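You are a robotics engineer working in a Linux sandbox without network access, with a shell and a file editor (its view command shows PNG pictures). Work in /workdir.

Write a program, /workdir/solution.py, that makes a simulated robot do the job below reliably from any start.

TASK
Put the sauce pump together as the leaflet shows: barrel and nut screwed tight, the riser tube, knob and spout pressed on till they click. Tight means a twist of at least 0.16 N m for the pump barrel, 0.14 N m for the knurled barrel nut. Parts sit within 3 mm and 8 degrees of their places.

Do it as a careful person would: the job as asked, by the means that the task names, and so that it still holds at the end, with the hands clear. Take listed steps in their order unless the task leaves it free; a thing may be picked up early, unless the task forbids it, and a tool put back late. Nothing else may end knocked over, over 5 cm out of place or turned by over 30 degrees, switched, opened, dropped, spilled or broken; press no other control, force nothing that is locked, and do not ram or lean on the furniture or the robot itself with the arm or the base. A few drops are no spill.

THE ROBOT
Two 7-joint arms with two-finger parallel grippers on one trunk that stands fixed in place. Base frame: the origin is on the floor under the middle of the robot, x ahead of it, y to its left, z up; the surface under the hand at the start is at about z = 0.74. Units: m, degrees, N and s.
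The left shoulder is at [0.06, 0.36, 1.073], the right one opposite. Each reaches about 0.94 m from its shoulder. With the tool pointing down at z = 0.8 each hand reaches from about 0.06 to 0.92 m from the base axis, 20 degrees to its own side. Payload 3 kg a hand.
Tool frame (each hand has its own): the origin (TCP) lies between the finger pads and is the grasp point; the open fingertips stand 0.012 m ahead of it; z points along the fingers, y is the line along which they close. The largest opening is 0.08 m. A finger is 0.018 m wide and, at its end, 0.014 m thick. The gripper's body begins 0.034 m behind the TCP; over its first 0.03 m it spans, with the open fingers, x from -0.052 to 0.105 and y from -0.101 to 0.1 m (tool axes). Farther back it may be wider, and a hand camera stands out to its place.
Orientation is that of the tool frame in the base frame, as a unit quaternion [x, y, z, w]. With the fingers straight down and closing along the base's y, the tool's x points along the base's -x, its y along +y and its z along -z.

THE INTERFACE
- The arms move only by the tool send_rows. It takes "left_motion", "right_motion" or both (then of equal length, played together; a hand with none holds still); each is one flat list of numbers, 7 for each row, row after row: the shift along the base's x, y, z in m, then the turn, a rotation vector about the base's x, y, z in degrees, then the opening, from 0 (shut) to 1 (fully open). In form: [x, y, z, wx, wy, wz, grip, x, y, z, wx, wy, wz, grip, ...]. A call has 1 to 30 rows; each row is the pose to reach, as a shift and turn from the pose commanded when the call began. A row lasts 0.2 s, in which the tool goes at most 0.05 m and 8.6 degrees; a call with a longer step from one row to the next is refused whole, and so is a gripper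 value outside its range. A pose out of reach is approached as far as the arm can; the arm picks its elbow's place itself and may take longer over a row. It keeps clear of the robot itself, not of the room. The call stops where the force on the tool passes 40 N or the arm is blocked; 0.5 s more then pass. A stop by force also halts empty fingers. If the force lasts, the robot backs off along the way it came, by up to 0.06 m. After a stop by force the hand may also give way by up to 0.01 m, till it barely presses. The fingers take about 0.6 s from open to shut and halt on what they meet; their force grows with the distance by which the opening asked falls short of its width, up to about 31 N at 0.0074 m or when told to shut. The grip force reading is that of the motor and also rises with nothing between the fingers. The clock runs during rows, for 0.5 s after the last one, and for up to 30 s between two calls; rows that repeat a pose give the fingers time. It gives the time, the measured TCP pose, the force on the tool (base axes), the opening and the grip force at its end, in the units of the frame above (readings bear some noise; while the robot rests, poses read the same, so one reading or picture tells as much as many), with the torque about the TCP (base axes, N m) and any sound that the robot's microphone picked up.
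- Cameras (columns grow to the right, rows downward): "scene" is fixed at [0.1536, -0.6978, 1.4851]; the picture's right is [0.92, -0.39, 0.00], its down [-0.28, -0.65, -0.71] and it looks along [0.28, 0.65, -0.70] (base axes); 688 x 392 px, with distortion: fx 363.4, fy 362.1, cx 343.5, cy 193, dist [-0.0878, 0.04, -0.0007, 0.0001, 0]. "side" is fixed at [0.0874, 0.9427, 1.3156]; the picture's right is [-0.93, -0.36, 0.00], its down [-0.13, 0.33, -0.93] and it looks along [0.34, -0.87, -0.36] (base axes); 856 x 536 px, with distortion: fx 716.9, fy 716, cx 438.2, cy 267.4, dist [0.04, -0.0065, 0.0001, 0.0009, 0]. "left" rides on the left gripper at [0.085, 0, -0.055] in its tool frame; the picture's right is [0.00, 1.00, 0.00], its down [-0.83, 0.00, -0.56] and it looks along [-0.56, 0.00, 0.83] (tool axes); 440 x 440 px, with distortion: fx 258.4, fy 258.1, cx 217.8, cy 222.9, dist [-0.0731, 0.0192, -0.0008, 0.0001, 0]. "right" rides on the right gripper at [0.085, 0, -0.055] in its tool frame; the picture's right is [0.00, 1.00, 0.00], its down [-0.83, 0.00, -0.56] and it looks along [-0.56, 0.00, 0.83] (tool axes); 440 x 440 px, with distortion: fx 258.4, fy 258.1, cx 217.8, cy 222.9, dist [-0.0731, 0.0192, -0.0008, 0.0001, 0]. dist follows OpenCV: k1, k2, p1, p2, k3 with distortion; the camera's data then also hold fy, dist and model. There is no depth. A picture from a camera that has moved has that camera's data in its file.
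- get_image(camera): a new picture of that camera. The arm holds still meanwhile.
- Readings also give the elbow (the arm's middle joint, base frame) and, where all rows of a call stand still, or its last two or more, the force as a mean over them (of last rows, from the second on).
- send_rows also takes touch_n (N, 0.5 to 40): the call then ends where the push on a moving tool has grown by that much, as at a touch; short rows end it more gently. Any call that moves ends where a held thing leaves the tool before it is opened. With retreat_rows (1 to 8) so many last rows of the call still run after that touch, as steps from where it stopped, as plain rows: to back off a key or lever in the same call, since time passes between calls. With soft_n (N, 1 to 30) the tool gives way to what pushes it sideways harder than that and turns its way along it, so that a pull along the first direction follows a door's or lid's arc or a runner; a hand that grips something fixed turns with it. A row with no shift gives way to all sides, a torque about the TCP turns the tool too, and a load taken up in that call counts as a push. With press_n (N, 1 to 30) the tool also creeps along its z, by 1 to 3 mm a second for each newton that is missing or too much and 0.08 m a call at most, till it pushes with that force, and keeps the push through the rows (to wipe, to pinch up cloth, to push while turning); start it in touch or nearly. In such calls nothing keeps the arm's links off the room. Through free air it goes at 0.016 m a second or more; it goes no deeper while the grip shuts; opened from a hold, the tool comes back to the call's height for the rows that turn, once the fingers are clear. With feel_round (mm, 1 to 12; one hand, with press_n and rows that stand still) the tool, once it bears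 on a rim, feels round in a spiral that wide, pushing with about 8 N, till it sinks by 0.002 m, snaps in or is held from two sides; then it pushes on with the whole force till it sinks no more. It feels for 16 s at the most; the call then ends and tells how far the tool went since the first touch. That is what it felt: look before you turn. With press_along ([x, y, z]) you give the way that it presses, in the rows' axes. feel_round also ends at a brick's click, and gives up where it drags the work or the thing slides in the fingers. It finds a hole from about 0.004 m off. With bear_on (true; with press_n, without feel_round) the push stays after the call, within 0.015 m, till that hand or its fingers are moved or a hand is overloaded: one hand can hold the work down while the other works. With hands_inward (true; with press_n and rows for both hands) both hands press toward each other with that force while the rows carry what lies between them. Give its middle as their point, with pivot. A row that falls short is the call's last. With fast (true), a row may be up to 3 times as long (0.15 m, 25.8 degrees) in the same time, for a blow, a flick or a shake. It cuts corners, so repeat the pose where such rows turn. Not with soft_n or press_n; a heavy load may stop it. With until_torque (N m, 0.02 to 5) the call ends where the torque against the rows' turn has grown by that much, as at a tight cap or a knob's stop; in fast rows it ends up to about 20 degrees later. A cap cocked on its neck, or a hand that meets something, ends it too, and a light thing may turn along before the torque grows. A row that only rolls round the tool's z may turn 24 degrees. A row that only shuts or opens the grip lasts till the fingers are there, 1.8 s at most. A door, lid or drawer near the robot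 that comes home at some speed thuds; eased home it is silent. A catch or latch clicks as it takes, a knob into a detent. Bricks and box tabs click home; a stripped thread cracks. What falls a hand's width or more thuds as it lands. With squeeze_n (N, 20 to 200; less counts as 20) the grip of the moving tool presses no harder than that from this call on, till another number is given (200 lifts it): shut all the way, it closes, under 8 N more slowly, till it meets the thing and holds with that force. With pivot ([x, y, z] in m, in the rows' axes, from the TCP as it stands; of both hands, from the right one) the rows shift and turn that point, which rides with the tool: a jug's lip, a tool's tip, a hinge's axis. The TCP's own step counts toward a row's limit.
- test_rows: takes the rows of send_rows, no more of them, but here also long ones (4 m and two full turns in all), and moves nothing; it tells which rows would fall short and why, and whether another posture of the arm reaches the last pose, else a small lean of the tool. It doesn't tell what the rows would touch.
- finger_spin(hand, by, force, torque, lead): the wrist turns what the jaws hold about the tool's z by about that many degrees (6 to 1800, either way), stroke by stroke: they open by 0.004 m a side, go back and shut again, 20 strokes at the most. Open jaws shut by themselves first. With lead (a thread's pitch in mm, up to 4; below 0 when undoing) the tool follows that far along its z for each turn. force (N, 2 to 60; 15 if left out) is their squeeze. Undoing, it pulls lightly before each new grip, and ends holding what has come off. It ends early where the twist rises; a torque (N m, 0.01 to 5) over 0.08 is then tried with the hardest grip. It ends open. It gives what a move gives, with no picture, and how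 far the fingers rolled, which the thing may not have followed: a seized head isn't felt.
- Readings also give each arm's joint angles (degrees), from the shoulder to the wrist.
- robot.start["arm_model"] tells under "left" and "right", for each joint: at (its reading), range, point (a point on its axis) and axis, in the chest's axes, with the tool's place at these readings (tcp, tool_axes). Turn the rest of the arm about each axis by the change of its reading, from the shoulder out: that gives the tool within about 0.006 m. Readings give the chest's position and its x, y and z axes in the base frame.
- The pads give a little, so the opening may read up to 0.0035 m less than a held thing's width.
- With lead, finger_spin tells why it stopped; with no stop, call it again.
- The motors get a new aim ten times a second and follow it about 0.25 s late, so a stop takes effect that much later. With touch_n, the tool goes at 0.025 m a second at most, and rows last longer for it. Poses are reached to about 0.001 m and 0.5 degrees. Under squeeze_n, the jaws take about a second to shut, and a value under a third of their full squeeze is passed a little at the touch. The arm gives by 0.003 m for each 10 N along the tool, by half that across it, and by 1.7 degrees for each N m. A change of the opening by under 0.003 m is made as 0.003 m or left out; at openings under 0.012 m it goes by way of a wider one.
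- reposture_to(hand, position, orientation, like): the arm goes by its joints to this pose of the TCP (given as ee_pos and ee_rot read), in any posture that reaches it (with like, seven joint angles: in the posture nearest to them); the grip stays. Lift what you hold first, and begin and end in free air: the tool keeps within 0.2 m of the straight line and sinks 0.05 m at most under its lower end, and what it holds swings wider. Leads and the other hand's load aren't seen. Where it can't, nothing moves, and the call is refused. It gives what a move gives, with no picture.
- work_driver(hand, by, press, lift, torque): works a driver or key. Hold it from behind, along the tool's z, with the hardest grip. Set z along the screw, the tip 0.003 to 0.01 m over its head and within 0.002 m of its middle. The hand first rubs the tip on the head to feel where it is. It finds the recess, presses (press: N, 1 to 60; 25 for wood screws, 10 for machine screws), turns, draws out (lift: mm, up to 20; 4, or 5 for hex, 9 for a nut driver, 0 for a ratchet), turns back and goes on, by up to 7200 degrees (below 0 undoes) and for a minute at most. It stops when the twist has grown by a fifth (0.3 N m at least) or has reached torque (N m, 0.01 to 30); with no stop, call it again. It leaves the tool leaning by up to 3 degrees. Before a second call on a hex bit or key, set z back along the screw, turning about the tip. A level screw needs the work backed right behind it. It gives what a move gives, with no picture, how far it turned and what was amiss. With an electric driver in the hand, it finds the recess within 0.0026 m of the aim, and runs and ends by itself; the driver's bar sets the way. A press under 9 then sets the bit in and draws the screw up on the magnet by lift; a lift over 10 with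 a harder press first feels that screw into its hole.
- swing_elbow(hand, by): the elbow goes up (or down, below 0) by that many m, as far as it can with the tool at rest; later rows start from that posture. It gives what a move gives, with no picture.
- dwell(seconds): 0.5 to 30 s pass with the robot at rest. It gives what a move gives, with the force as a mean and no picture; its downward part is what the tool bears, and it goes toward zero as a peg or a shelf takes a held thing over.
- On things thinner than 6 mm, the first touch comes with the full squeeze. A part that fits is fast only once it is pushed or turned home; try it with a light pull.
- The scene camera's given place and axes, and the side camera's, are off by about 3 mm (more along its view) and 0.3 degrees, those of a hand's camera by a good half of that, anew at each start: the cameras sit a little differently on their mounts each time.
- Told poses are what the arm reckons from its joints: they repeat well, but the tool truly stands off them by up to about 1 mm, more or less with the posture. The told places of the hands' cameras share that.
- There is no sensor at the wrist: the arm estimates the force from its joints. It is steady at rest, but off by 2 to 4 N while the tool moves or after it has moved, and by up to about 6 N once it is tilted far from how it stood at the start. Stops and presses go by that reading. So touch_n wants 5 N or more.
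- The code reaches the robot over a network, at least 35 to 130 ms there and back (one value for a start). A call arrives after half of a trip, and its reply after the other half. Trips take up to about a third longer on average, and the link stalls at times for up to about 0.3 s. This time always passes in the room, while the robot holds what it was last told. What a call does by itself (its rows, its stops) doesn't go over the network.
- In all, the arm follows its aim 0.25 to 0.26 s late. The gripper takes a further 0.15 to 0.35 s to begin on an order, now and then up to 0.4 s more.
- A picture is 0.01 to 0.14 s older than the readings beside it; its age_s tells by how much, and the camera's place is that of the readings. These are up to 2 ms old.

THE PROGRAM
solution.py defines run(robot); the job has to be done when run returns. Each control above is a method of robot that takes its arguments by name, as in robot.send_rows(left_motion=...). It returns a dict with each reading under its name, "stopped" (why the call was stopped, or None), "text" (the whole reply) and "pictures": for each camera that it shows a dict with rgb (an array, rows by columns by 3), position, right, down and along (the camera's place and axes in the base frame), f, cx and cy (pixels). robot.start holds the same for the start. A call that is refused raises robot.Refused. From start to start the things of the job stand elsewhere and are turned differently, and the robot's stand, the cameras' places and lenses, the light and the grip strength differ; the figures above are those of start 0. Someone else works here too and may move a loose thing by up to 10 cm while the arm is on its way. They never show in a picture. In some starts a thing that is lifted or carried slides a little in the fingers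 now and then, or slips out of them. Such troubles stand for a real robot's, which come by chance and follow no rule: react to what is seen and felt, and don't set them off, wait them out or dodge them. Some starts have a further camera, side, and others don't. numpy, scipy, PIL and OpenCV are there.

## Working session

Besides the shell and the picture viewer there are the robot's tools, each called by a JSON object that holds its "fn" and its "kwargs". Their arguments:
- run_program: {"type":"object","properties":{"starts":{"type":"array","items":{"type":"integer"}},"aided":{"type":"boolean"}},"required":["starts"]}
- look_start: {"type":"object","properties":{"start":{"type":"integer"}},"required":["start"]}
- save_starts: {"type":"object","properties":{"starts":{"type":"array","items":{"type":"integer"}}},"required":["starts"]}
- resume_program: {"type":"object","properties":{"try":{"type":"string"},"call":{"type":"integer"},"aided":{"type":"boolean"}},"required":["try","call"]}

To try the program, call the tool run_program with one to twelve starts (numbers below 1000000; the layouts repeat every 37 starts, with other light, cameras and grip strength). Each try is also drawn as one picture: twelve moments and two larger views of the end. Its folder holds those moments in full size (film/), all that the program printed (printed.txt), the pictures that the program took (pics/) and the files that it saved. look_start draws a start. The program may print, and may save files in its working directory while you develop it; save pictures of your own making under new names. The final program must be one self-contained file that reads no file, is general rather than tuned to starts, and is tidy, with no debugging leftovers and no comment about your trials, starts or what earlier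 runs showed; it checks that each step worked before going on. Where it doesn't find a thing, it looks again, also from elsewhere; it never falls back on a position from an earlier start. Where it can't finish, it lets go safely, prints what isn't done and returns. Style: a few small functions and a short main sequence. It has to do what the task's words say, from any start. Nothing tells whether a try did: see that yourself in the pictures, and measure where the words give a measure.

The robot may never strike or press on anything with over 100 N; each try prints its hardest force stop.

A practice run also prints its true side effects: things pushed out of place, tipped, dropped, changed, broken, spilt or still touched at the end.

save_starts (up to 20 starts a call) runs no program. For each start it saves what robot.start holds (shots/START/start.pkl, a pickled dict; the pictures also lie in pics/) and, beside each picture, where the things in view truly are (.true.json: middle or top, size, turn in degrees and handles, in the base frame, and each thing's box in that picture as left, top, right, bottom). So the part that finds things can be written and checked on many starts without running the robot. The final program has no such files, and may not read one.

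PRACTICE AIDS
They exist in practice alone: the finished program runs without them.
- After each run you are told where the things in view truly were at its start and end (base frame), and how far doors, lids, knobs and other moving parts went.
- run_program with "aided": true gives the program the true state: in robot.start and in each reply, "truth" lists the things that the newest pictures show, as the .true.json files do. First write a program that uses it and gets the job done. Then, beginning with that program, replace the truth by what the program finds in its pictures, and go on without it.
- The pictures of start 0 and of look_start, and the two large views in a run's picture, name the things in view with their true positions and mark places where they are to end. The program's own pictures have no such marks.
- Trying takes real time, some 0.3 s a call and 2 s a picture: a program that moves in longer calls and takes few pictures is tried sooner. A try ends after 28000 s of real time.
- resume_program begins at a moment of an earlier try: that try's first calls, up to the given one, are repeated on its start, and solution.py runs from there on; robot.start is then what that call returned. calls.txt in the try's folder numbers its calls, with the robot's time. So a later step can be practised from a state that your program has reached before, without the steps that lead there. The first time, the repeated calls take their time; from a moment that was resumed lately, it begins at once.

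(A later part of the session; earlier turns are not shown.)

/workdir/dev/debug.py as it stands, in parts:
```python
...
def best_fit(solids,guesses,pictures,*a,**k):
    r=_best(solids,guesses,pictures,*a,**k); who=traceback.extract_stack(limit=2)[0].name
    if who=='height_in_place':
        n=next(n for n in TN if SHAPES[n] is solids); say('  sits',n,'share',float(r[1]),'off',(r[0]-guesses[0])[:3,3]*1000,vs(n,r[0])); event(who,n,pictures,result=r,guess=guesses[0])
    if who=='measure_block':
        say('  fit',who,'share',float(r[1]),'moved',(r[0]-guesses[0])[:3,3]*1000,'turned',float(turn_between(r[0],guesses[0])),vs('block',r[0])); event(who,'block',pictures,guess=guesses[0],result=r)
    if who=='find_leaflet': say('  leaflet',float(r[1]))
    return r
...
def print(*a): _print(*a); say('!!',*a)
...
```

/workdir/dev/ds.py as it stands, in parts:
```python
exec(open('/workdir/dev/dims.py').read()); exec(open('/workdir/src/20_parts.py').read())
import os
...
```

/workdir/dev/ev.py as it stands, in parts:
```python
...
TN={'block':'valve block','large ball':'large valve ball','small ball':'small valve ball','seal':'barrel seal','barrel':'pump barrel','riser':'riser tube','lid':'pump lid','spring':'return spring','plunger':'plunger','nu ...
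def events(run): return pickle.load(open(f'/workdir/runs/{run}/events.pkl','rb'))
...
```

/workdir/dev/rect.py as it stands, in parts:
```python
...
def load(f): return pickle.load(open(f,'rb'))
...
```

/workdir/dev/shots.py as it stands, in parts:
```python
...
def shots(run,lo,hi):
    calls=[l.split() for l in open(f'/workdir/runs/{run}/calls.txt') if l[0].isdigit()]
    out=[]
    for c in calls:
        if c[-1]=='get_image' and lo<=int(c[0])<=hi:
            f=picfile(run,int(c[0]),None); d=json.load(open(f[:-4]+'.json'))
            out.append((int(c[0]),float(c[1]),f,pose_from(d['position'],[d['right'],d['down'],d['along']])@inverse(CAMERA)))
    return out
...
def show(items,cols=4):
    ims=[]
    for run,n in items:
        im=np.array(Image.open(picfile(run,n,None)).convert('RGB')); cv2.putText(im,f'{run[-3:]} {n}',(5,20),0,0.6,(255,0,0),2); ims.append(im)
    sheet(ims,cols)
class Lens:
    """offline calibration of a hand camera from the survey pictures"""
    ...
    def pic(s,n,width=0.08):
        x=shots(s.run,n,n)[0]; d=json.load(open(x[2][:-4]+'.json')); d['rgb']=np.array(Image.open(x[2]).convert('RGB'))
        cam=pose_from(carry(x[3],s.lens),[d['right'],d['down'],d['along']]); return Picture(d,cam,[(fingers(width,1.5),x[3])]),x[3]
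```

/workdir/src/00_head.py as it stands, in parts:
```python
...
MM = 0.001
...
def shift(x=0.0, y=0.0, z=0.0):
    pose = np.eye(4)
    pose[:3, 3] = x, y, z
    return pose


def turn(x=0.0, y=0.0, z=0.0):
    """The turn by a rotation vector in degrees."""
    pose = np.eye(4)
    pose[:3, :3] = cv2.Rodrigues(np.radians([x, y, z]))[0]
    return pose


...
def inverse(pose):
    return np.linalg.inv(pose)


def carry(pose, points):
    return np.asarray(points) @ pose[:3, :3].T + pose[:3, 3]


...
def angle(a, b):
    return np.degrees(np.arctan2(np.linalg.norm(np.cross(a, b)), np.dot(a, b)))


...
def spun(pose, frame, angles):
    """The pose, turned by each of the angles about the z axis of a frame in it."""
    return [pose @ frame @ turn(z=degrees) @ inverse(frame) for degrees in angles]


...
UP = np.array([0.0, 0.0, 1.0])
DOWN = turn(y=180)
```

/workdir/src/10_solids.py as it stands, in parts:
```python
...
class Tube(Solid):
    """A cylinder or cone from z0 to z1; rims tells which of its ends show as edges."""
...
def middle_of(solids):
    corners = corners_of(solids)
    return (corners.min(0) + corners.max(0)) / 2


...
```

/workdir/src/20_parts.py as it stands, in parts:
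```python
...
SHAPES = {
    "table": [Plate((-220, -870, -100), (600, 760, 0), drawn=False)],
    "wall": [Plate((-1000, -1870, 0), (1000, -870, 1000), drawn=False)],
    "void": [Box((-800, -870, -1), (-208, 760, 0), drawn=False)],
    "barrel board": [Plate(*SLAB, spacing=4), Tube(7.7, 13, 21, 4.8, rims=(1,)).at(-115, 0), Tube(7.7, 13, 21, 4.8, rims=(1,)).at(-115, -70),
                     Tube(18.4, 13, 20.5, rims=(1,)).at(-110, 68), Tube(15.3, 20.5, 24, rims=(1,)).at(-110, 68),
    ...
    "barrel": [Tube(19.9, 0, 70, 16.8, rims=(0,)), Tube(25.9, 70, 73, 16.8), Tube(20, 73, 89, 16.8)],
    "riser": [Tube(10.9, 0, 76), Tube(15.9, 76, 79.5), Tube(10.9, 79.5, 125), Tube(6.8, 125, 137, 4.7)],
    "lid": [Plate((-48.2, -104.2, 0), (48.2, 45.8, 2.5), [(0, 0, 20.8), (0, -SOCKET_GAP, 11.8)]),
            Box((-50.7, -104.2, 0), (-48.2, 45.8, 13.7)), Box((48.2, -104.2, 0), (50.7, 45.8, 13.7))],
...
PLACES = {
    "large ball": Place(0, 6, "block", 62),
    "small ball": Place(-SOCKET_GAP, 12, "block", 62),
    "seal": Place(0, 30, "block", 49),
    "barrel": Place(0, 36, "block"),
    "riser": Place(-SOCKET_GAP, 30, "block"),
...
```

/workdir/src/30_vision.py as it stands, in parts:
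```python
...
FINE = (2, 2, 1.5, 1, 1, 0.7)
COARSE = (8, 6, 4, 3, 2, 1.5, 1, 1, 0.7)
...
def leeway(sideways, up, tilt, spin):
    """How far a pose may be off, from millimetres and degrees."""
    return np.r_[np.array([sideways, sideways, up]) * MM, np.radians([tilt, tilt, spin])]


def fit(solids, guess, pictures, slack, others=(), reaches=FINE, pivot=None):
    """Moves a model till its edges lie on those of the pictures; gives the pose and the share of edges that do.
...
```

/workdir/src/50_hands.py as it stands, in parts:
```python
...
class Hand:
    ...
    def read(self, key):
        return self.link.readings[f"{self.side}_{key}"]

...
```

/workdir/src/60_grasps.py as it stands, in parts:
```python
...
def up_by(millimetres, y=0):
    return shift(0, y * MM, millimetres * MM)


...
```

View /workdir/v.png

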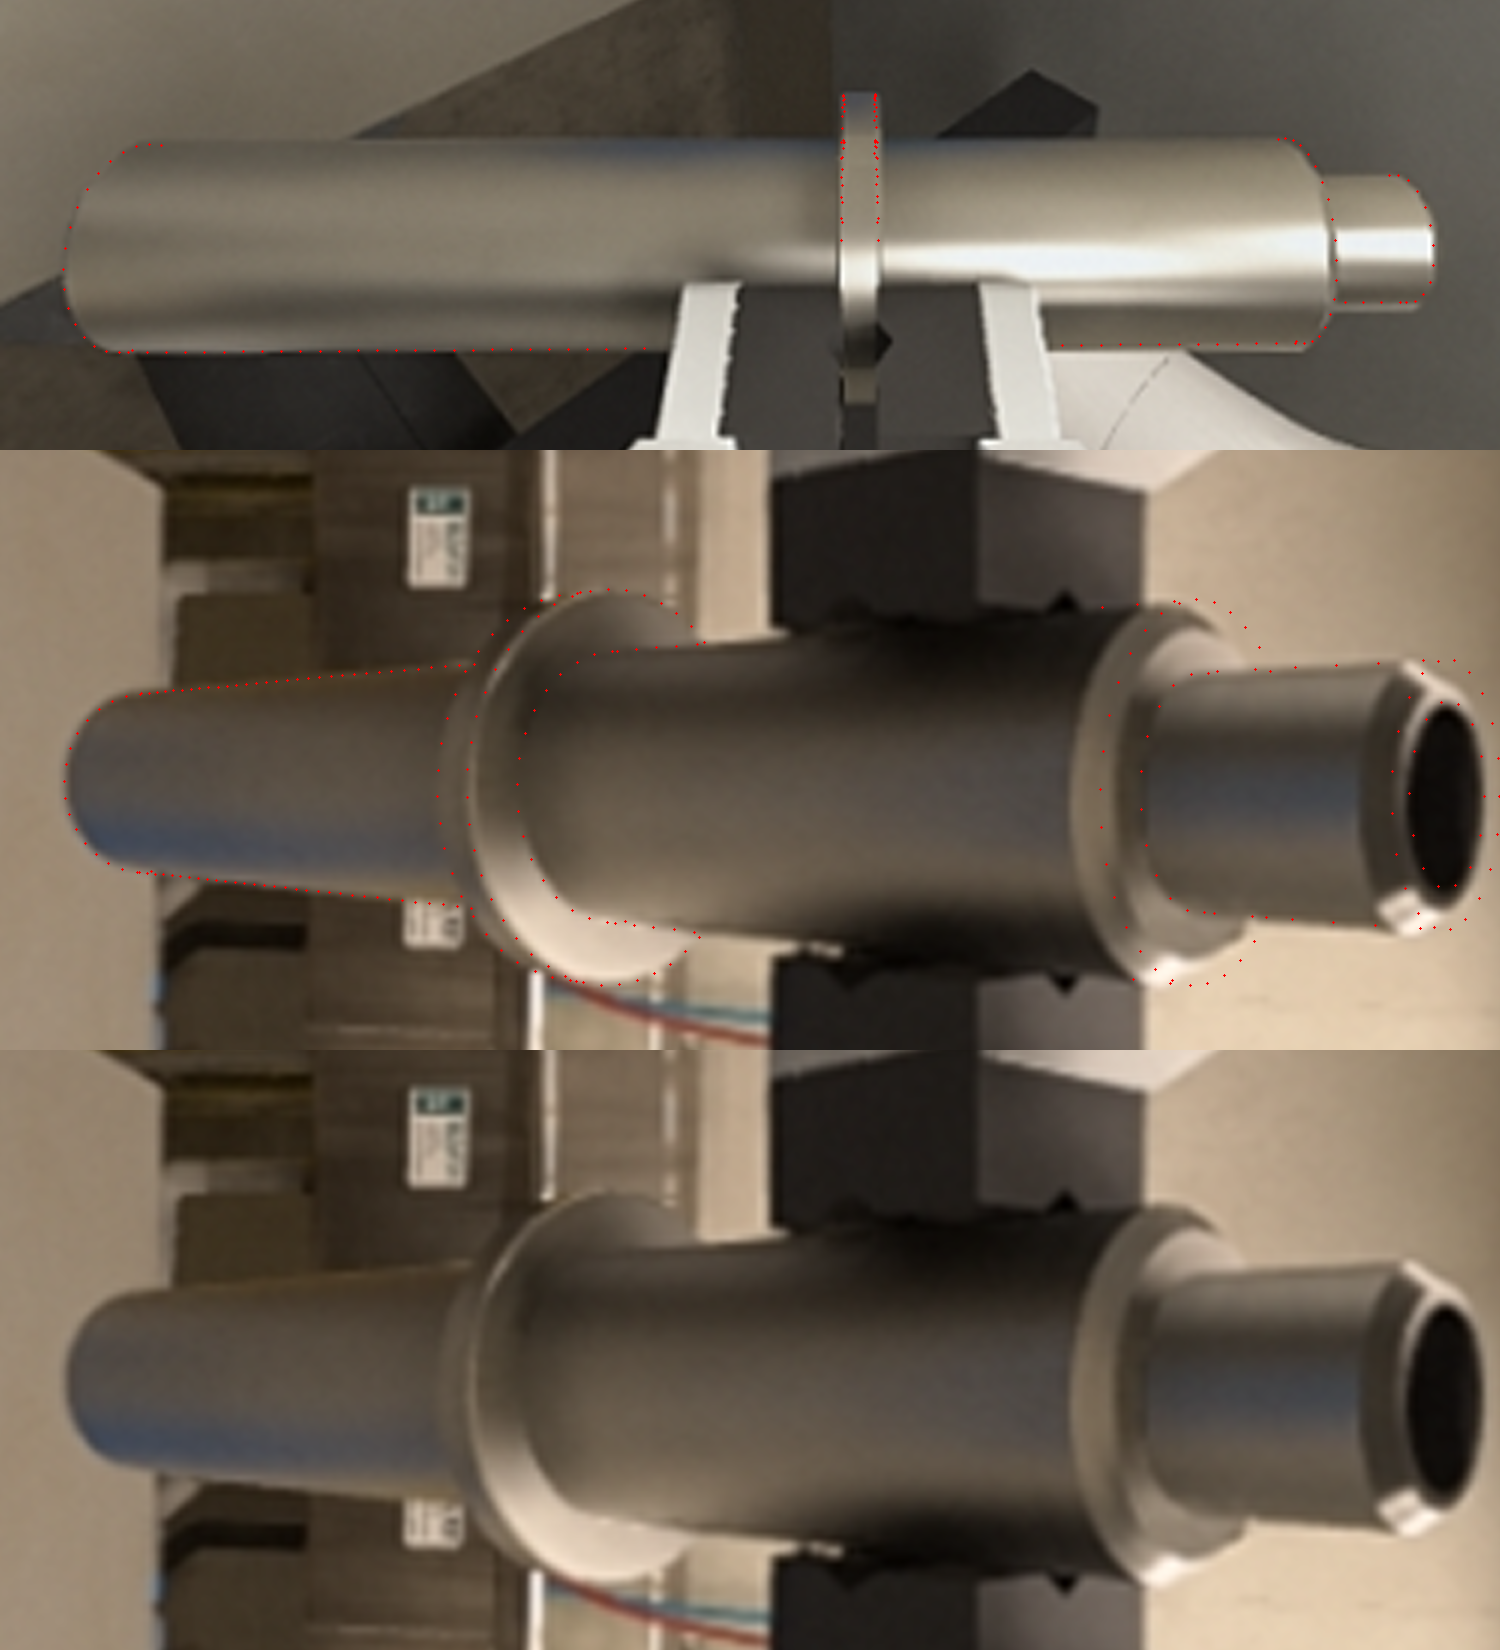

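```bash
cd /workdir; cat > dev/riserset.py <<'E'
exec(open('/workdir/dev/shots.py').read())
NOM=inverse(up_by(112)@DOWN)
SL=leeway(1.5, 1.5, 1, 4) * (1, 0.1, 1, 0.1, 1, 1)
def one(run):
    try:
        S=shots(run,140,420); lens={}; out=[]
        for i,s in enumerate(S):
            if 0.905<s[3][2,3]<0.92 and s[3][2,2]<-0.95 and i>2:
                side='left' if 'left' in s[2] else 'right'
                if side not in lens: lens[side]=Lens(run,side)
                p,T=lens[side].pic(s[0],0.021)
                f,sh=best_fit(SHAPES['riser'],[T@turn(y=y)@NOM for y in (0,15,-15)],[p],SL,reaches=COARSE[2:],pivot=up_by(112))
                if sh>0.38:
                    q=[x for x in S[:i] if side in x[2]][-1]; p0,T0=lens[side].pic(q[0],0.021)
                    out.append((run,s[0],p0,T0,p,T,inverse(T)@f,sh)); break
        return out
    except Exception as e: print(run,e); return []
if __name__=='__main__':
    import multiprocessing as mp
    runs=[os.path.basename(r) for r in sorted(glob.glob('/workdir/runs/05[145]_*')+glob.glob('/workdir/runs/049_*'))]
    with mp.Pool(2) as P: D=sum(P.map(one,runs),[])
    pickle.dump(D,open('/tmp/risers.pkl','wb'))
    for d in D: print(d[0],d[1],round(d[7],2),(d[6][:3,3]*1000).round(1))
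E
time python3 dev/riserset.py
```

```text
049_start210 196 0.53 [ -0.5  -0.1 112.9]
049_start211 214 0.48 [ 27.9   0.4 108.2]
049_start212 191 0.53 [ -1.6  -0.2 112.5]
049_start213 176 0.57 [ -0.1   0.1 112.1]
049_start214 194 0.55 [  0.1   0.1 111.8]
049_start215 182 0.54 [  0.4  -0.2 111.6]
049_start216 195 0.5 [ -1.5   0.2 113.1]
049_start217 184 0.58 [ -1.1  -0.1 112.7]
049_start218 194 0.51 [  0.7   0.1 111.6]
049_start220 210 0.5 [  0.1  -0.  112.1]
049_start221 174 0.6 [ -0.1  -0.3 111.9]
051_start214 200 0.53 [  0.5   0.1 111.6]
051_start222 189 0.52 [ -0.   -0.3 111.7]
051_start223 183 0.5 [ -1.5  -0.4 112.6]
051_start224 185 0.54 [ -1.    0.5 112.6]
051_start225 193 0.53 [  0.2  -0.2 112.8]
051_start226 204 0.56 [ -0.2   0.  112.3]
051_start227 204 0.56 [  0.5  -0.  111.7]
051_start228 210 0.61 [ -0.3  -0.2 111.7]
051_start229 206 0.46 [  2.1  -0.  112.1]
051_start230 203 0.54 [ -3.6   0.2 113.1]
051_start231 193 0.49 [ -0.9   0.2 113.4]
051_start232 200 0.58 [ -1.8   0.  112.8]
054_start233 201 0.54 [ -1.8  -0.1 112.4]
054_start234 201 0.47 [  0.5  -0.5 112.5]
054_start235 198 0.51 [  1.4  -0.4 112.5]
054_start236 182 0.53 [ -1.1  -0.2 111.8]
054_start237 203 0.53 [ 28.   -0.1 108.2]
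054_start238 186 0.5 [ -1.7  -0.2 111.8]
054_start239 186 0.53 [ -1.5  -0.2 112.3]
054_start240 198 0.5 [ -0.5  -0.6 112.3]
054_start251 195 0.53 [ -0.1   0.2 111.1]
054_start267 204 0.57 [ -2.3   0.2 112.9]
055_start241 195 0.57 [ 28.5  -0.  108.9]
055_start242 206 0.54 [ -1.4   0.1 112.4]
055_start243 203 0.56 [ -2.    0.3 112.6]
055_start244 204 0.51 [ -1.2  -0.  112.3]
055_start245 191 0.52 [ -0.3  -0.2 112.4]
055_start246 204 0.51 [ -2.7   0.5 113.4]
055_start247 209 0.51 [ -1.5  -0.3 112.3]
055_start248 225 0.55 [ 28.4   0.1 107.7]
055_start249 177 0.6 [ -0.3   0.2 111.6]
055_start250 182 0.57 [ -0.   -0.3 111.7]
055_start252 183 0.59 [ -1.8   0.  111.9]
055_start253 320 0.55 [  1.1  -0.2 112.2]
real	0m19.567s
user	0m31.099s
sys	0m2.060s
```

```bash
cd /workdir; cat > dev/riserfit.py <<'E'
exec(open('/workdir/dev/shots.py').read())
NOM=inverse(up_by(112)@DOWN)
SL=leeway(1.5, 1.5, 1, 4) * (1, 0.1, 1, 0.1, 1, 1)
D=pickle.load(open('/tmp/risers.pkl','rb'))
def model(P):
    f0,f1,fr,z1,r1,zs,rn,z2,r2,zt,bore=P
    return [Tube(10.9,0,f0),Tube(fr,f0,f1),Tube(10.9,f1,z1),Tube(10.9,z1,zs,top=r1,rims=(1,)),Tube(rn,zs,z2),Tube(rn,z2,zt,bore,top=r2,rims=(1,))]
def score(M,H=None):
    out=[];HH=[]
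    for k,d in enumerate(D):
        for j,(p,T) in enumerate((d[2:4],d[4:6])):
            f,sh=fit(M,T@(H[2*k+j] if H else d[6]),[p],SL*(1,1,1,1,2,1),reaches=(1.5,1,0.7) if H else FINE,pivot=up_by(112)); out.append(sh); HH.append(inverse(T)@f)
    return np.mean(out),HH
def f1(a): return score(model(a[0]),a[1])[0]
if __name__=='__main__':
    import multiprocessing as mp
    print('old',score(SHAPES['riser'])[0])
    P=np.array([76,79.5,15.9,123.5,9.4,125,6.8,135.7,5.5,137,4.5])
    best,H=score(model(P)); print(best)
    with mp.Pool(2) as Q:
      for step in (0.4,0.4,0.2):
        best,H=score(model(P),H)
        for i in range(len(P)):
            c=[P+np.eye(len(P))[i]*step*s for s in (1,-1)]; v=Q.map(f1,[(x,H) for x in c])
            if max(v)>best: best,P=max(v),c[int(np.argmax(v))]
        print(round(best,4),P.round(2),flush=True)
E
time python3 dev/riserfit.py
```

```text
old 0.4530845972347322
0.4948629921679477
0.5138 [ 76.4  79.5  15.9 123.5   9.4 125.    6.8 135.7   5.1 137.    4.5]
0.5226 [ 76.   79.5  15.9 123.5   9.4 125.    6.8 135.7   4.7 137.    4.9]
0.5263 [ 76.2  79.5  15.9 123.3   9.4 125.    6.8 135.7   4.7 137.    4.7]
real	0m30.658s
user	0m53.408s
sys	0m0.373s
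```

```bash
cd /workdir; cat > dev/riserfit2.py <<'E'
exec(open('/workdir/dev/riserfit.py').read().split("if __name__")[0])
OLD=SHAPES['riser']
NEW=[Tube(10.9, 0, 76), Tube(15.9, 76, 79.5), Tube(10.9, 79.5, 123.4), Tube(10.9, 123.4, 125, top=9.4, rims=(1,)), Tube(6.8, 125, 135.7), Tube(6.8,135.7,137,top=4.7,rims=(1,))]
def mh(M,hold,p,T,tilts,sl,fav=1.2):
    near=[T@shift(x*MM,0,z*MM)@hold for x,z in ((0,0),(5,0),(-5,0),(0,5),(0,-5),(0,10))]+[T@turn(y=y)@hold for y in tilts]
    f,sh=best_fit(M,near,[p],sl,reaches=COARSE[2:],pivot=up_by(112),favour=fav); return inverse(T)@f
V={'old':(OLD,(),SL,1.2),'new':(NEW,(),SL,1.2),'new t':(NEW,(-6,-3,3,6),SL,1.2),'new t 1.05':(NEW,(-6,-3,3,6),SL,1.05),'new 2deg':(NEW,(),SL*(1,1,1,1,2,1),1.2),'new 3deg':(NEW,(),SL*(1,1,1,1,3,1),1.2),'new t 2deg 1.05':(NEW,(-6,-3,3,6),SL*(1,1,1,1,2,1),1.05)}
def ev(a):
    k,d=a; M,tilts,sl,fav=V[k]; nom=turn(y=15*round(d[6][0,3]/0.028))@NOM
    h0=mh(M,nom,d[2],d[3],tilts,sl,fav); h1=mh(M,h0,d[4],d[5],tilts,sl,fav)
    e=[mh(M,turn(y=y)@h1,d[4],d[5],tilts,sl,fav)[0,3]-h1[0,3] for y in (-5,-2.5,2.5,5)]
    return np.r_[h0[0,3]-nom[0,3],h1[0,3]-nom[0,3],e]*1000
if __name__=='__main__':
    import multiprocessing as mp
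    with mp.Pool(2) as Q:
        for k in V:
            r=np.array(Q.map(ev,[(k,d) for d in D])); i=[d[0] for d in D].index('055_start246')
            print(f'{k:16} h0 {r[:,0].mean():.1f}±{r[:,0].std():.1f} h1 {r[:,1].mean():.1f}±{r[:,1].std():.1f} diff rms {np.sqrt(((r[:,1]-r[:,0])**2).mean()):.2f} max {abs(r[:,1]-r[:,0]).max():.1f} recover mean {abs(r[:,2:]).mean(0).round(1)} >2.5mm {(abs(r[:,2:])>2.5).mean(0).round(2)} 246: {r[i,:2].round(1)}',flush=True)
E
time python3 dev/riserfit2.py
```

```text
old              h0 -0.3±0.8 h1 -0.8±1.4 diff rms 1.16 max 2.4 recover mean [4.5 1.9 2.  5.2] >2.5mm [0.89 0.29 0.24 0.96] 246: [-1.1 -2.1]
new              h0 -0.3±0.9 h1 -0.3±0.9 diff rms 0.85 max 3.0 recover mean [3.4 0.6 0.6 4.5] >2.5mm [0.82 0.02 0.   0.93] 246: [0.4 0.5]
new t            h0 -0.3±0.9 h1 -0.3±0.9 diff rms 0.85 max 3.0 recover mean [1.7 0.6 0.6 0.6] >2.5mm [0.38 0.02 0.   0.11] 246: [0.4 0.5]
new t 1.05       h0 -0.2±0.9 h1 -0.4±1.0 diff rms 0.99 max 3.0 recover mean [0.6 0.5 0.6 0.7] >2.5mm [0.11 0.   0.   0.16] 246: [0.2 0.1]
new 2deg         h0 -0.1±1.0 h1 -0.3±0.9 diff rms 1.08 max 3.3 recover mean [1.3 0.3 0.3 3.2] >2.5mm [0.11 0.02 0.   0.64] 246: [0.5 0.5]
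new 3deg         h0 -0.2±1.1 h1 -0.3±1.0 diff rms 1.11 max 3.5 recover mean [0.9 0.3 0.3 2.7] >2.5mm [0.11 0.02 0.   0.56] 246: [0.5 0.5]
new t 2deg 1.05  h0 -0.2±0.9 h1 -0.4±1.0 diff rms 1.07 max 2.9 recover mean [0.5 0.4 0.4 0.5] >2.5mm [0.   0.   0.   0.04] 246: [0.5 0.2]
real	2m4.841s
user	3m42.996s
sys	0m4.436s
```

```bash
cd /workdir; cat > /tmp/s.py <<'E'
exec(open('/workdir/dev/shots.py').read())
run='055_start243'
S=shots(run,66,115)
for s in S: print(s[0],s[1],s[3][:3,3].round(4))
show([(run,s[0]) for s in S[2:10]])
E
python3 /tmp/s.py; sed -n 70,100p runs/055_start243/calls.txt | awk '{printf "%s %s %s | ", $1,$2,$4}'; cat runs/055_start243/printed.txt; ls dev
```

```text
66 160.9 [0.5456 0.2341 0.8329]
68 166.5 [0.5454 0.2331 0.8332]
70 176.5 [0.5455 0.2338 0.819 ]
76 186.5 [0.5447 0.2342 0.8238]
78 191.2 [ 0.5824 -0.0206  0.8137]
87 221.4 [ 0.5938 -0.0901  0.8333]
89 227.3 [ 0.6521 -0.0109  0.8334]
93 236.1 [ 0.5132 -0.032   0.8341]
96 246.8 [ 0.5955 -0.0654  0.8361]
100 253.0 [ 0.5654 -0.0687  0.8364]
102 256.9 [ 0.5796 -0.0452  0.878 ]
104 262.2 [ 0.5794 -0.0452  0.8323]
106 269.3 [ 0.5895 -0.0872  0.8348]
108 273.1 [ 0.5896 -0.0875  0.8343]
110 277.9 [0.7553 0.2252 0.8669]
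114 283.8 [0.7556 0.2252 0.8818]
70 176.5 get_image | 71 177.7 send_rows | 72 180.7 send_rows | 73 183.0 send_rows | 74 184.5 send_rows | 75 186.4 send_rows | 76 186.5 get_image | 77 191.0 send_rows | 78 191.2 get_image | 79 192.9 send_rows | 80 193.9 send_rows | 81 196.2 send_rows | 82 197.4 send_rows | 83 216.0 send_rows | 84 217.2 send_rows | 85 218.4 send_rows | 86 221.3 send_rows | 87 221.4 get_image | 88 227.2 send_rows | 89 227.3 get_image | 90 229.8 send_rows | 91 234.5 reposture_to | 92 236.0 send_rows | 93 236.1 get_image | 94 242.0 send_rows | 95 246.6 send_rows | 96 246.8 get_image | 97 248.3 send_rows | 98 251.6 reposture_to | 99 252.8 send_rows | 100 253.0 get_image | Trying again: the seal is not seen in its place.
Trying again: the spout can't be handed over as it is held.
The pump is assembled.
absent.py
base0.py
blk.py
c214.py
c226.py
d1.py
d2.py
d3.py
debug.py
dims.py
drop.py
ds.py
e_kin.py
ev.py
fing.pkl
fing.py
fringe.py
go.sh
held.py
holds.py
home.py
lib.py
mem.py
mk.sh
pc.py
pk.py
plan.py
rect.py
refind.py
riserfit.py
riserfit2.py
riserset.py
s1.py
s2.py
shapes0.py
shares.py
sheet.py
shots.py
sits.py
slips.py
sub.py
sum.sh
t1.py
t2.py
t3.py
t_arm.py
truth.py
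twist.py
wall.py
why.py
x1.py
x10.py
x11.py
x12.py
x13.py
x14.py
x15.py
x2.py
x3.py
x4.py
x5.py
x6.py
x7.py
x8.py
x9.py
x_base.py
x_screw.py
```

View /workdir/v.png

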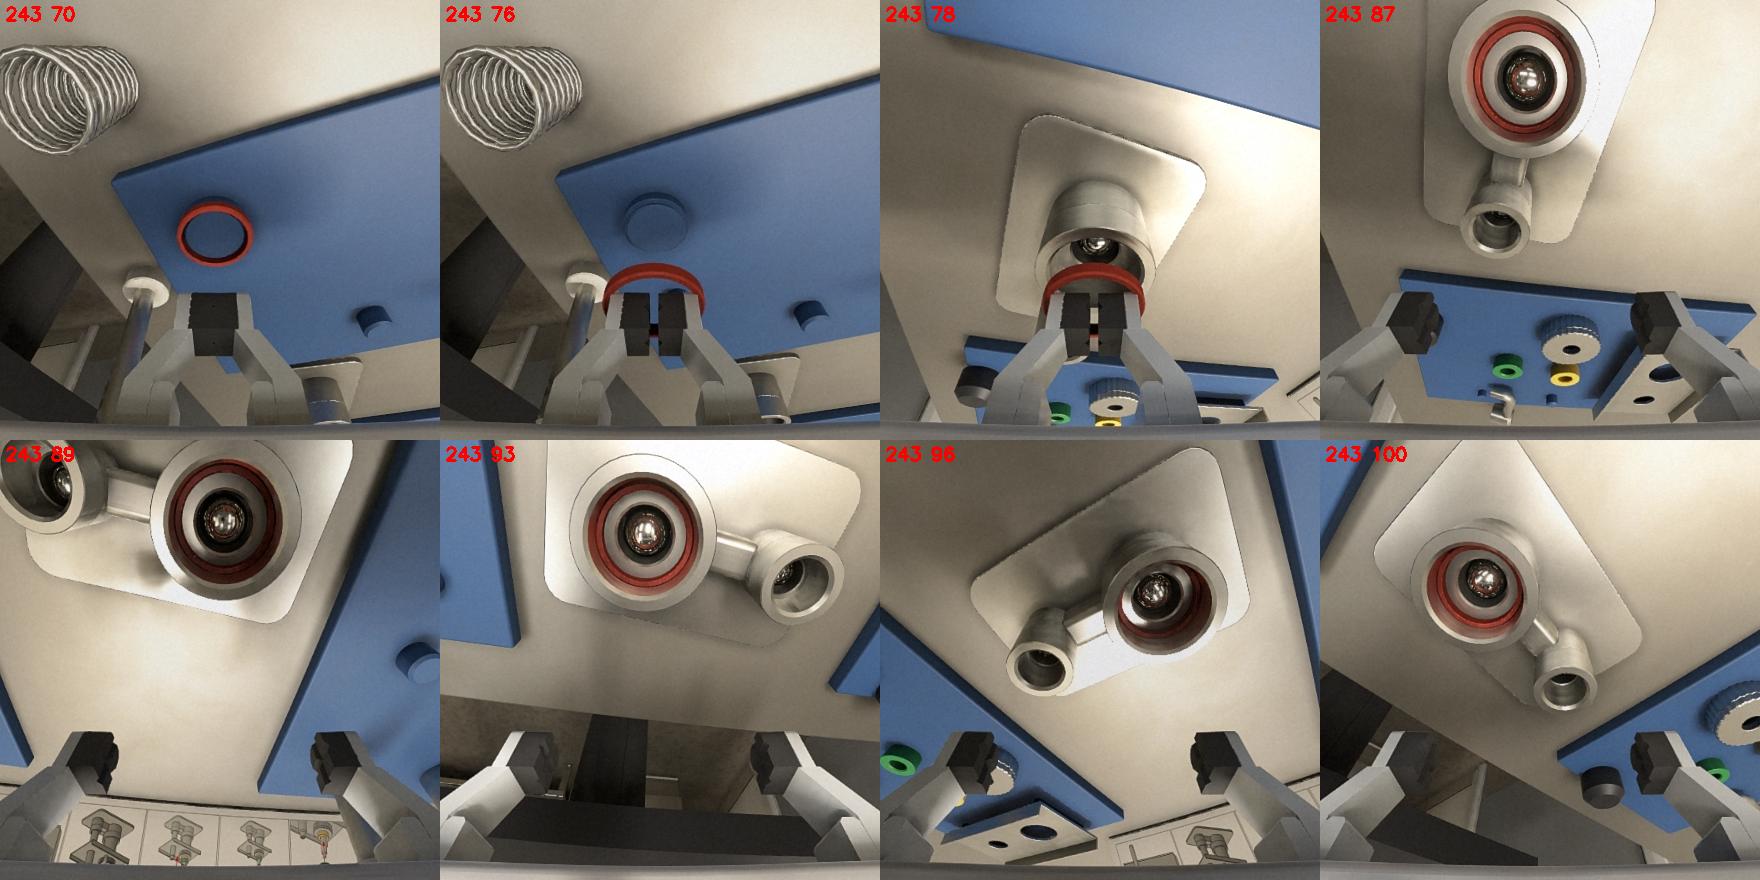

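```bash
cd /workdir; cat runs/04[89]_*/printed.txt runs/05[145]_*/printed.txt | sed 's/[0-9]\+/N/g' | sort | uniq -c | sort -rn; cat dev/refind.py; cat dev/shares.py | head -30
```

```text
     52 The pump is assembled.
      9 Trying again: the left hand did not get through: out of reach.
      8 Trying again: the left hand has no way to [ N.N -N.N  N.N].
      7 Trying again: the green collar is not to be found.
      6 Trying again: there is no way to grasp the green collar.
      4 Trying again: the yellow collar is not where it was.
      4 Trying again: the riser did not go home; it stayed N mm above its place.
      3 Trying again: the green collar left the right hand.
      3 Stopped: the green collar is not in its place after N tries. Not done: green collar, knob, spout
      2 Trying again: the yellow collar left the right hand.
      2 Trying again: the spring left the left hand.
      2 Trying again: the spout can't be handed over as it is held.
      2 Trying again: the seal is not seen in its place.
      2 Trying again: the riser left the left hand.
      2 Trying again: the left hand missed the riser: N mm short, N mm open.
      2 Trying again: the green collar is not where it was.
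      2 Trying again: the barrel left the left hand.
      1 Trying again: the spring is not where it was.
      1 Trying again: the spout left the right hand.
      1 Trying again: the spout left the left hand.
      1 Trying again: the spout can't be set in as it is held.
      1 Trying again: the seal left the left hand.
      1 Trying again: the right hand did not get through: stopped in row N (left hand): the held thing left the tool; the commanded pose is now the measured one.
      1 Trying again: the knob left the right hand.
      1 Stopped: the spout is not in its place after N tries. Not done: spout
exec(open('/workdir/dev/ev.py').read())
import time,multiprocessing as mp
def err(n,P,truth):
    l=[t for t in truth if t['name']==TN[n]]
    if P is None or not l: return 999
    c=carry(P,middle_of(SHAPES[n])); t=min(l,key=lambda t:np.linalg.norm(c-t['centre']))
    a=angle(P[:3,2],UP)
    return np.linalg.norm(c-t['centre'])*1000+(0 if n in BALLS else max(0,min(abs(a-t['tilt']),abs(180-a-t['tilt']) if n in ALIKE_AT_BOTH_ENDS else 999)-5))
def one(job):
    run,i=job; e=events(run)[i]; s=scene_of(e); pics=[pic(run,t) for t in e['pics']]; t=time.time()
    P,sh=s.find(e['name'],pics,e['centre'],e['span'])
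    return run,e['n'],e['name'],e['span'],err(e['name'],e['result'][0],e['truth']),e['result'][1],err(e['name'],P,e['truth']),sh,time.time()-t
if __name__=='__main__':
    cond=eval('lambda e:'+sys.argv[1]); jobs=[(r,i) for r in sys.argv[2:] for i,e in enumerate(events(r)) if e['kind']=='find' and cond(e)]
    with mp.Pool(2) as p: res=p.map(one,jobs,1)
    for r in res:
        if r[4]>5 or r[6]>5 or r[7]<0.3: print('%s %d %s %.2f old %.1f/%.2f new %.1f/%.2f %.1fs'%r)
    print(len(res),'median err',np.median([r[6] for r in res]).round(1),'time',np.mean([r[8] for r in res]).round(1))
exec(open('/workdir/dev/ev.py').read())
exec('def err'+open('/workdir/dev/refind.py').read().split('def err')[1].split('def one')[0])
T=collections.defaultdict(list); F=collections.defaultdict(list)
for f in sorted(glob.glob('/workdir/runs/0[2-9]*/events.pkl')):
    run=f.split('/')[-2]
    if int(run[:3])<27: continue
    try: ev=events(run)
    except Exception: continue
    for e in ev:
        if e['kind']=='find' and e['truth'] and e['result'][0] is not None:
            d=err(e['name'],e['result'][0],e['truth']); k=(e['name'],e['span']<0.1)
            if d<900: (T if d<7 else F)[k].append((round(float(e['result'][1]),2),run[:3]+run[9:],e['n']))
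for close in (True,False):
  print('close',close)
  for n in ['block',*PLACES]:
    t=sorted(T[n,close]); f=sorted(F[n,close],reverse=True)
    print(' ',n,len(t),'true',[x[0] for x in t[:6]],'med',t[len(t)//2][0] if t else None,'| false',len(f),[x[0] for x in f[:8]])
```

```bash
cd /workdir; R=$(ls -d runs/04[0-7]_* runs/05[02]_* | while read d; do [ -f $d/events.pkl ] && basename $d; done); echo $R | wc -w
time python3 dev/refind.py "e['name']=='riser'" $R > /tmp/old.txt; cat /tmp/old.txt
python3 - <<'E'
import re
f='/workdir/src/20_parts.py'; s=open(f).read()
s=s.replace('''    "riser": [Tube(10.9, 0, 76), Tube(15.9, 76, 79.5), Tube(10.9, 79.5, 125), Tube(6.8, 125, 137, 4.7)],
''','''    "riser": [Tube(10.9, 0, 76), Tube(15.9, 76, 79.5), Tube(10.9, 79.5, 123.4), Tube(10.9, 123.4, 125, top=9.4, rims=(1,)),
              Tube(6.8, 125, 135.7), Tube(6.8, 135.7, 137, top=4.7, rims=(1,))],
''')
open(f,'w').write(s)
E
time python3 dev/refind.py "e['name']=='riser'" $R
```

```text
44
042_start119 22 riser 0.33 old 58.4/0.19 new 5.0/0.28 6.5s
042_start119 176 riser 0.04 old 12.1/0.30 new 15.7/0.28 4.0s
042_start135 22 riser 0.33 old 15.3/0.28 new 3.7/0.40 7.0s
042_start136 22 riser 0.33 old 6.3/0.35 new 6.2/0.35 6.7s
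043_start146 22 riser 0.33 old 2.4/0.29 new 2.3/0.29 6.9s
046_start136 22 riser 0.33 old 32.1/0.20 new 5.3/0.34 6.7s
046_start141 230 riser 0.33 old 2.7/0.36 new 9.4/0.31 6.9s
047_start115 22 riser 0.33 old 33.9/0.26 new 4.0/0.34 5.2s
103 median err 1.2 time 5.6
Still running in the background as job /tmp/bash_jobs.1000/3650ead8dd72 (pid 6470).
real	4m57.918s
user	9m41.676s
sys	0m1.847s
```

```bash
cd /workdir; cat dev/holds.py; cat dev/debug.py
```

```text
exec(open('/workdir/dev/ev.py').read())
import multiprocessing as mp, types
def one(job):
    run,i=job; e=events(run)[i]; t=e['pics'][0]; p=pic(run,t); n=e['name']
    h=types.SimpleNamespace(part=n,pose=t[3],hold=inverse(t[3])@e['guess'],grasp=types.SimpleNamespace(frame=inverse(e['guess'])@e['pivot']))
    old=agreement(SHAPES[n],e['result'][0],[p])
    if old>0.35: return
    ok=measure_hold(h,p); P=h.pose@h.hold
    return f"{run} {e['n']} {n} old {old:.2f} {vs(n,e['result'][0],e['truth'])} new {ok} {agreement(SHAPES[n],P,[p]):.2f} {vs(n,P,e['truth'])}"
jobs=[(r,i) for r in sys.argv[1:] for i,e in enumerate(events(r)) if e['kind']=='measure_hold']
with mp.Pool(2) as P:
    for r in P.map(one,jobs):
        if r: print(r)


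# ======== development only
import pickle, time, traceback, os
TN={'block':'valve block','large ball':'large valve ball','small ball':'small valve ball','seal':'barrel seal','barrel':'pump barrel','riser':'riser tube','lid':'pump lid','spring':'return spring','plunger':'plunger','nut':'knurled barrel nut','knob':'plunger knob','spout':'sauce spout','yellow collar':'portion collar','green collar':'portion collar'}
class D: repo=0; n=0; truth=[]; events=[]; log=None; cell=None; clock=0; t0=time.time(); depth=0
def say(*a):
    D.log.write(f'[{D.n} {D.clock:.0f}s {time.time()-D.t0:.0f}r] '+' '.join(str(np.round(x,2)) if isinstance(x,(float,np.ndarray,np.floating)) else str(x) for x in a)+'\n'); D.log.flush()
def vs(n,P):
    if P is None: return 'none'
    c=carry(P,middle_of(SHAPES[n])); l=[t for t in D.truth if t['name']==TN[n]]
    if not l: return f'at {c.round(3)}'
    t=min(l,key=lambda t:np.linalg.norm(c-t['centre']))
    return f"err {((c-t['centre'])*1000).round(1)} tilt {angle(P[:3,2],UP):.1f}/{t['tilt']}"+(f" yaw {wrapped(heading(P)-t['yaw']-90):.1f}" if n in('block','lid') else '')
def event(kind,name,pics,**k):
    s=D.cell.scene
    D.events.append(dict(kind=kind,name=name,n=D.n,pics=[(*p.tag,p.pose.copy()) for p in pics],poses=dict(s.poses),mounted=dict(s.mounted),truth=D.truth,**k))
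_call=Link.call
def call(self,control,**a):
    D.n+=1
    try: r=_call(self,control,**a)
    except Trouble:
        D.n-=1; say('   REFUSED',control,{k:np.round(v,3).tolist() for k,v in a.items() if k in('like','position','orientation')},[self.readings[s+'_joint angles'] for s in HANDS]); raise
    D.clock=self.readings['clock']
    if r.get('truth'):
        names={t['name'] for t in r['truth']}; D.truth=[t for t in D.truth if t['name'] not in names]+r['truth']
    if control=='test_rows':
        if 'every row' not in r['text']: say('   test:',r['text'][:130].replace('\n',' | '))
    elif control!='get_image':
        extra=[l[:170] for l in r['text'].split('\n') if (not l.startswith(('left','right','chest','clock','stops so far','hardest press')) or 'out of reach' in l) and 'changed by as much' not in l]
        if control=='reposture_to':
            d=np.abs(np.subtract(r[a['hand']+'_joint angles'],a['like'])).max(); D.repo+=1
            if d>8: say('   reposture off',a['hand'],np.round(a['like']),r[a['hand']+'_joint angles'])
        for sd in HANDS:
            if abs(r[sd+'_elbow'][1])>0.48 or abs(r[sd+'_joint angles'][2])>60: say('   POSTURE',sd,r[sd+'_joint angles'],r[sd+'_elbow'])
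        if extra: say('   reply:',extra)
    return r
Link.call=call
def wrap(owner,fname,after,before=None):
    f=getattr(owner,fname) if owner else globals()[fname]
    def g(*a,**k):
        b=before(*a,**k) if before else None
        r=f(*a,**k); after(r,b,*a,**k); return r
    setattr(owner,fname,g) if owner else globals().__setitem__(fname,g)
def _look(r,b,h): r.tag=(D.n,h.side,h.read('gripper_width'),h.pose)
wrap(Hand,'look',_look)
def _find(r,b,s,n,pics,c,span): say(' find',n,span,'share',float(r[1]),vs(n,r[0])); event('find',n,pics,centre=c,span=span,result=r)
wrap(Scene,'find',_find)
_fit=fit
def fit(solids,guess,pictures,*a,**k):
    r=_fit(solids,guess,pictures,*a,**k); who=traceback.extract_stack(limit=2)[0].name
    if who in('hand_over',):
        n=next((n for n in TN if SHAPES[n] is solids),'block')
        say('  fit',who,n,'share',float(r[1]),'moved',(r[0]-guess)[:3,3]*1000,vs(n,r[0])); event(who,n,pictures,guess=guess,result=r,pivot=k.get('pivot'))
    return r
def _hold(r,b,h,p):
    if h.part in(*BALLS,'seal'): return
    P=h.pose@h.hold; say('  hold',h.part,'share',float(agreement(SHAPES[h.part],P,[p])),'moved(tool)',(carry(h.hold,h.grasp.frame[:3,3])-carry(b,h.grasp.frame[:3,3]))*1000,'turned',float(angle(b[:3,2],h.hold[:3,2])),vs(h.part,P)); event('measure_hold',h.part,[p],guess=h.pose@b,result=(P,0),pivot=h.pose@b@h.grasp.frame)
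wrap(None,'measure_hold',_hold,lambda h,p:h.hold)
_best=best_fit
def best_fit(solids,guesses,pictures,*a,**k):
    r=_best(solids,guesses,pictures,*a,**k); who=traceback.extract_stack(limit=2)[0].name
    if who=='height_in_place':
        n=next(n for n in TN if SHAPES[n] is solids); say('  sits',n,'share',float(r[1]),'off',(r[0]-guesses[0])[:3,3]*1000,vs(n,r[0])); event(who,n,pictures,result=r,guess=guesses[0])
    if who=='measure_block':
        say('  fit',who,'share',float(r[1]),'moved',(r[0]-guesses[0])[:3,3]*1000,'turned',float(turn_between(r[0],guesses[0])),vs('block',r[0])); event(who,'block',pictures,guess=guesses[0],result=r)
    if who=='find_leaflet': say('  leaflet',float(r[1]))
    return r
_refine=Scene.refine
def refine(s,n,guess,pics,*a):
    r=_refine(s,n,guess,pics,*a); who=traceback.extract_stack(limit=2)[0].name
    if who not in('find','likeliest','<listcomp>'): say('  refine',who,n,len(pics),'share',float(r[1]),vs(n,r[0])); event('refine',n,pics,guess=guess,result=r)
    return r
Scene.refine=refine
def att(h,T): return f'{h.side} {T[:3,3].round(3)} lean {rotation_vector(swing(-UP,T[:3,2]))[:2].round()} yaw {heading(swing(T[:3,2],-UP)@T@DOWN):.0f}'
wrap(None,'choose_pick',lambda r,b,c,n:say(' pick',n,att(r[0],r[1]),'final' if r[2].final else 'PASS','cost',float(r[2].cost),'crowd',float(crowding(r[1],r[2].ready,c.scene.bodies(n)))))
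wrap(None,'choose_stroke',lambda r,b,c,n,o:say(' stroke',n,att(r[0],r[1][0]),len(r[1]),'camz',float(r[1][0][2,0]),r[0].arm.posture(*strokes_ahead(r[1]))[0].round()))
wrap(None,'lower',lambda r,b,h,n,g:say('  lowered',r,att(h,g),[round(q) for q in h.read('joint angles')]))
wrap(None,'meet',lambda r,b,c,g:say(' meeting',att(g,g.pose),att(g.other,g.pose@g.hold@r.pose),r.cost))
wrap(Hand,'creep',lambda r,b,h,g,**k:say('  creep left',float(r*1000),'z',float(h.pose[2,3]*1000),'calls',D.n-b,'F',h.read('contact_force')),lambda *a,**k:D.n)
wrap(Hand,'jaws',lambda r,b,h,o:say('  jaws',float(o*1000),'->',round(h.read('gripper_width')*1000,1),'Mz',b,h.read('wrist_torque')[2]),lambda h,o:h.read('wrist_torque')[2])
wrap(None,'turn_once',lambda r,b,h,s,d,o,a:say('  TW asked',float(d),'turned',float(r[0]),'twist',float(r[1])))
wrap(None,'press',lambda r,b,h,c:say('  press',r,'z',float(h.pose[2,3]*1000)))
wrap(Hand,'calibrate',lambda r,b,h,p:say(' lens',(h.lens-CAMERA[:3,3])*1000))
def _pre_install(c,n):
    say('==',n); pickle.dump(dict(poses=c.scene.poses,mounted=c.scene.mounted,hands=[(h.lens,h.opening) for h in c.hands]),open(f'state_{D.n}.pkl','wb'))
def _post_install(r,b,c,n): say(' done',n,vs(n,c.scene.place(n)))
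wrap(None,'install',_post_install,_pre_install)
_print=print
def print(*a): _print(*a); say('!!',*a)
_Cell=Cell
def Cell(robot):
    D.cell=_Cell(robot); return D.cell
RESUME=None; ONLY=None
_survey=survey
def survey(cell):
    if not RESUME: return _survey(cell)
    st=pickle.load(open(f'/workdir/runs/{RESUME[0]}/state_{RESUME[1]}.pkl','rb')); D.n=RESUME[1]
    cell.scene.poses,cell.scene.mounted=st['poses'],st['mounted']
    for h,v in zip(cell.hands,st['hands']): h.lens,h.opening=v
_install=install
def install(c,n):
    if n not in c.scene.mounted and (not ONLY or n in ONLY): _install(c,n)
_run=run
def run(robot):
    D.log=open('log.txt','w'); D.n=0; D.events=[]; D.truth=robot.start.get('truth') or []; D.t0=time.time()
    try: _run(robot)
    finally:
        say('end; repostures',D.repo); pickle.dump(D.events,open('events.pkl','wb'))
```

```bash
cd /workdir; tail -15 /tmp/bash_jobs.1000/3650ead8dd72/stdout
cat > /tmp/e.py <<'E'
s=open('/workdir/dev/riserfit2.py').read()
s=s.replace("def ev(a):","V={'new t 2deg 1.2':(NEW,(-6,-3,3,6),SL*(1,1,1,1,2,1),1.2),'t2 1.2':(NEW,(-5,5),SL*(1,1,1,1,2,1),1.2)}\ndef ev(a):")
open('/tmp/r3.py','w').write(s)
E
python3 /tmp/e.py; python3 /tmp/r3.py
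cat > dev/holds2.py <<'E'
exec(open('/workdir/dev/ev.py').read())
import multiprocessing as mp, types
def mh(n,T,hold,frame,p,tilts,deg):
    pose=T@hold; slack=leeway(1.5,1.5,deg,4)*(1,0.1,1,0.1/deg,1,1)
    near=[T@shift(x*MM,0,z*MM)@hold for x,z in ((0,0),(5,0),(-5,0),(0,5),(0,-5),(0,10))]
    near+=spun(pose,frame,(-24,-12,12,24))*(n=='spout')+[T@turn(y=y)@hold for y in tilts]
    return best_fit(SHAPES[n],near,[p],slack,reaches=COARSE[2:],pivot=frame,favour=1.2)
def one(job):
    run,i=job; e=events(run)[i]; t=e['pics'][0]; p=pic(run,t); n=e['name']; out=[]
    l=[x for x in e['truth'] if x['name']==TN[n]]
    if not l: return
    for tilts,deg in (((),1),((-5,5),1),((-5,5),2)):
        P,sh=mh(n,t[3],inverse(t[3])@e['guess'],inverse(e['guess'])@e['pivot'],p,tilts,deg)
        c=carry(P,middle_of(SHAPES[n])); x=min(l,key=lambda x:np.linalg.norm(c-x['centre'])); a=angle(P[:3,2],UP)
        out+=[np.linalg.norm(c-x['centre'])*1000,min(abs(a-x['tilt']),abs(180-a-x['tilt']))]
    return n,out
jobs=[(r,i) for r in sys.argv[1:] for i,e in enumerate(events(r)) if e['kind']=='measure_hold' and e['truth']]
with mp.Pool(2) as P: R=[r for r in P.map(one,jobs) if r]
for n in PLACES:
    a=np.array([o for m,o in R if m==n])
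    if len(a): print(f'{n:14}',len(a),'mean',a.mean(0).round(2),'p95',np.percentile(a,95,axis=0).round(1))
E
time python3 dev/holds2.py $(cd runs; ls -d 04[5-7]_* 052_*)
```

```text
047_start115 22 riser 0.33 old 33.9/0.26 new 4.0/0.34 5.2s
103 median err 1.2 time 5.6
041_start120 22 riser 0.33 old 2.1/0.30 new 2.2/0.29 7.4s
042_start115 22 riser 0.33 old 1.1/0.37 new 6.8/0.31 6.2s
042_start119 22 riser 0.33 old 58.4/0.19 new 6.8/0.28 6.8s
042_start119 176 riser 0.04 old 12.1/0.30 new 0.5/0.50 4.2s
042_start135 22 riser 0.33 old 15.3/0.28 new 3.5/0.39 6.7s
042_start136 22 riser 0.33 old 6.3/0.35 new 5.7/0.33 7.1s
043_start146 22 riser 0.33 old 2.4/0.29 new 1.9/0.29 7.4s
046_start136 22 riser 0.33 old 32.1/0.20 new 5.6/0.33 7.7s
046_start141 230 riser 0.33 old 2.7/0.36 new 8.1/0.27 7.9s
047_start115 22 riser 0.33 old 33.9/0.26 new 2.2/0.40 7.3s
047_start144 22 riser 0.33 old 3.3/0.40 new 27.9/0.22 7.7s
050_start214 22 riser 0.33 old 3.4/0.30 new 3.4/0.30 7.6s
103 median err 1.0 time 6.0
new t 2deg 1.2   h0 -0.1±1.0 h1 -0.3±0.9 diff rms 1.08 max 3.3 recover mean [0.9 0.3 0.3 0.5] >2.5mm [0.02 0.02 0.   0.04] 246: [0.5 0.5]
t2 1.2           h0 -0.1±1.0 h1 -0.3±0.9 diff rms 1.08 max 3.3 recover mean [0.9 0.3 0.3 0.5] >2.5mm [0.02 0.02 0.   0.04] 246: [0.5 0.5]
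mismatch 210 113multiprocessing.pool.RemoteTraceback: 
"""
Traceback (most recent call last):
  File "/workdir/dev/holds2.py", line 9, in one
    run,i=job; e=events(run)[i]; t=e['pics'][0]; p=pic(run,t); n=e['name']; out=[]
                                                   ~~~^^^^^^^
  File "<string>", line 17, in pic
  File "<string>", line 15, in picfile
TypeError: 'NoneType' object is not subscriptable
"""

The above exception was the direct cause of the following exception:

Traceback (most recent call last):
  File "/workdir/dev/holds2.py", line 18, in <module>
    with mp.Pool(2) as P: R=[r for r in P.map(one,jobs) if r]
                                        ~~~~~^^^^^^^^^^
TypeError: 'NoneType' object is not subscriptable

real	1m4.756s
user	1m52.671s
sys	0m2.192s
```

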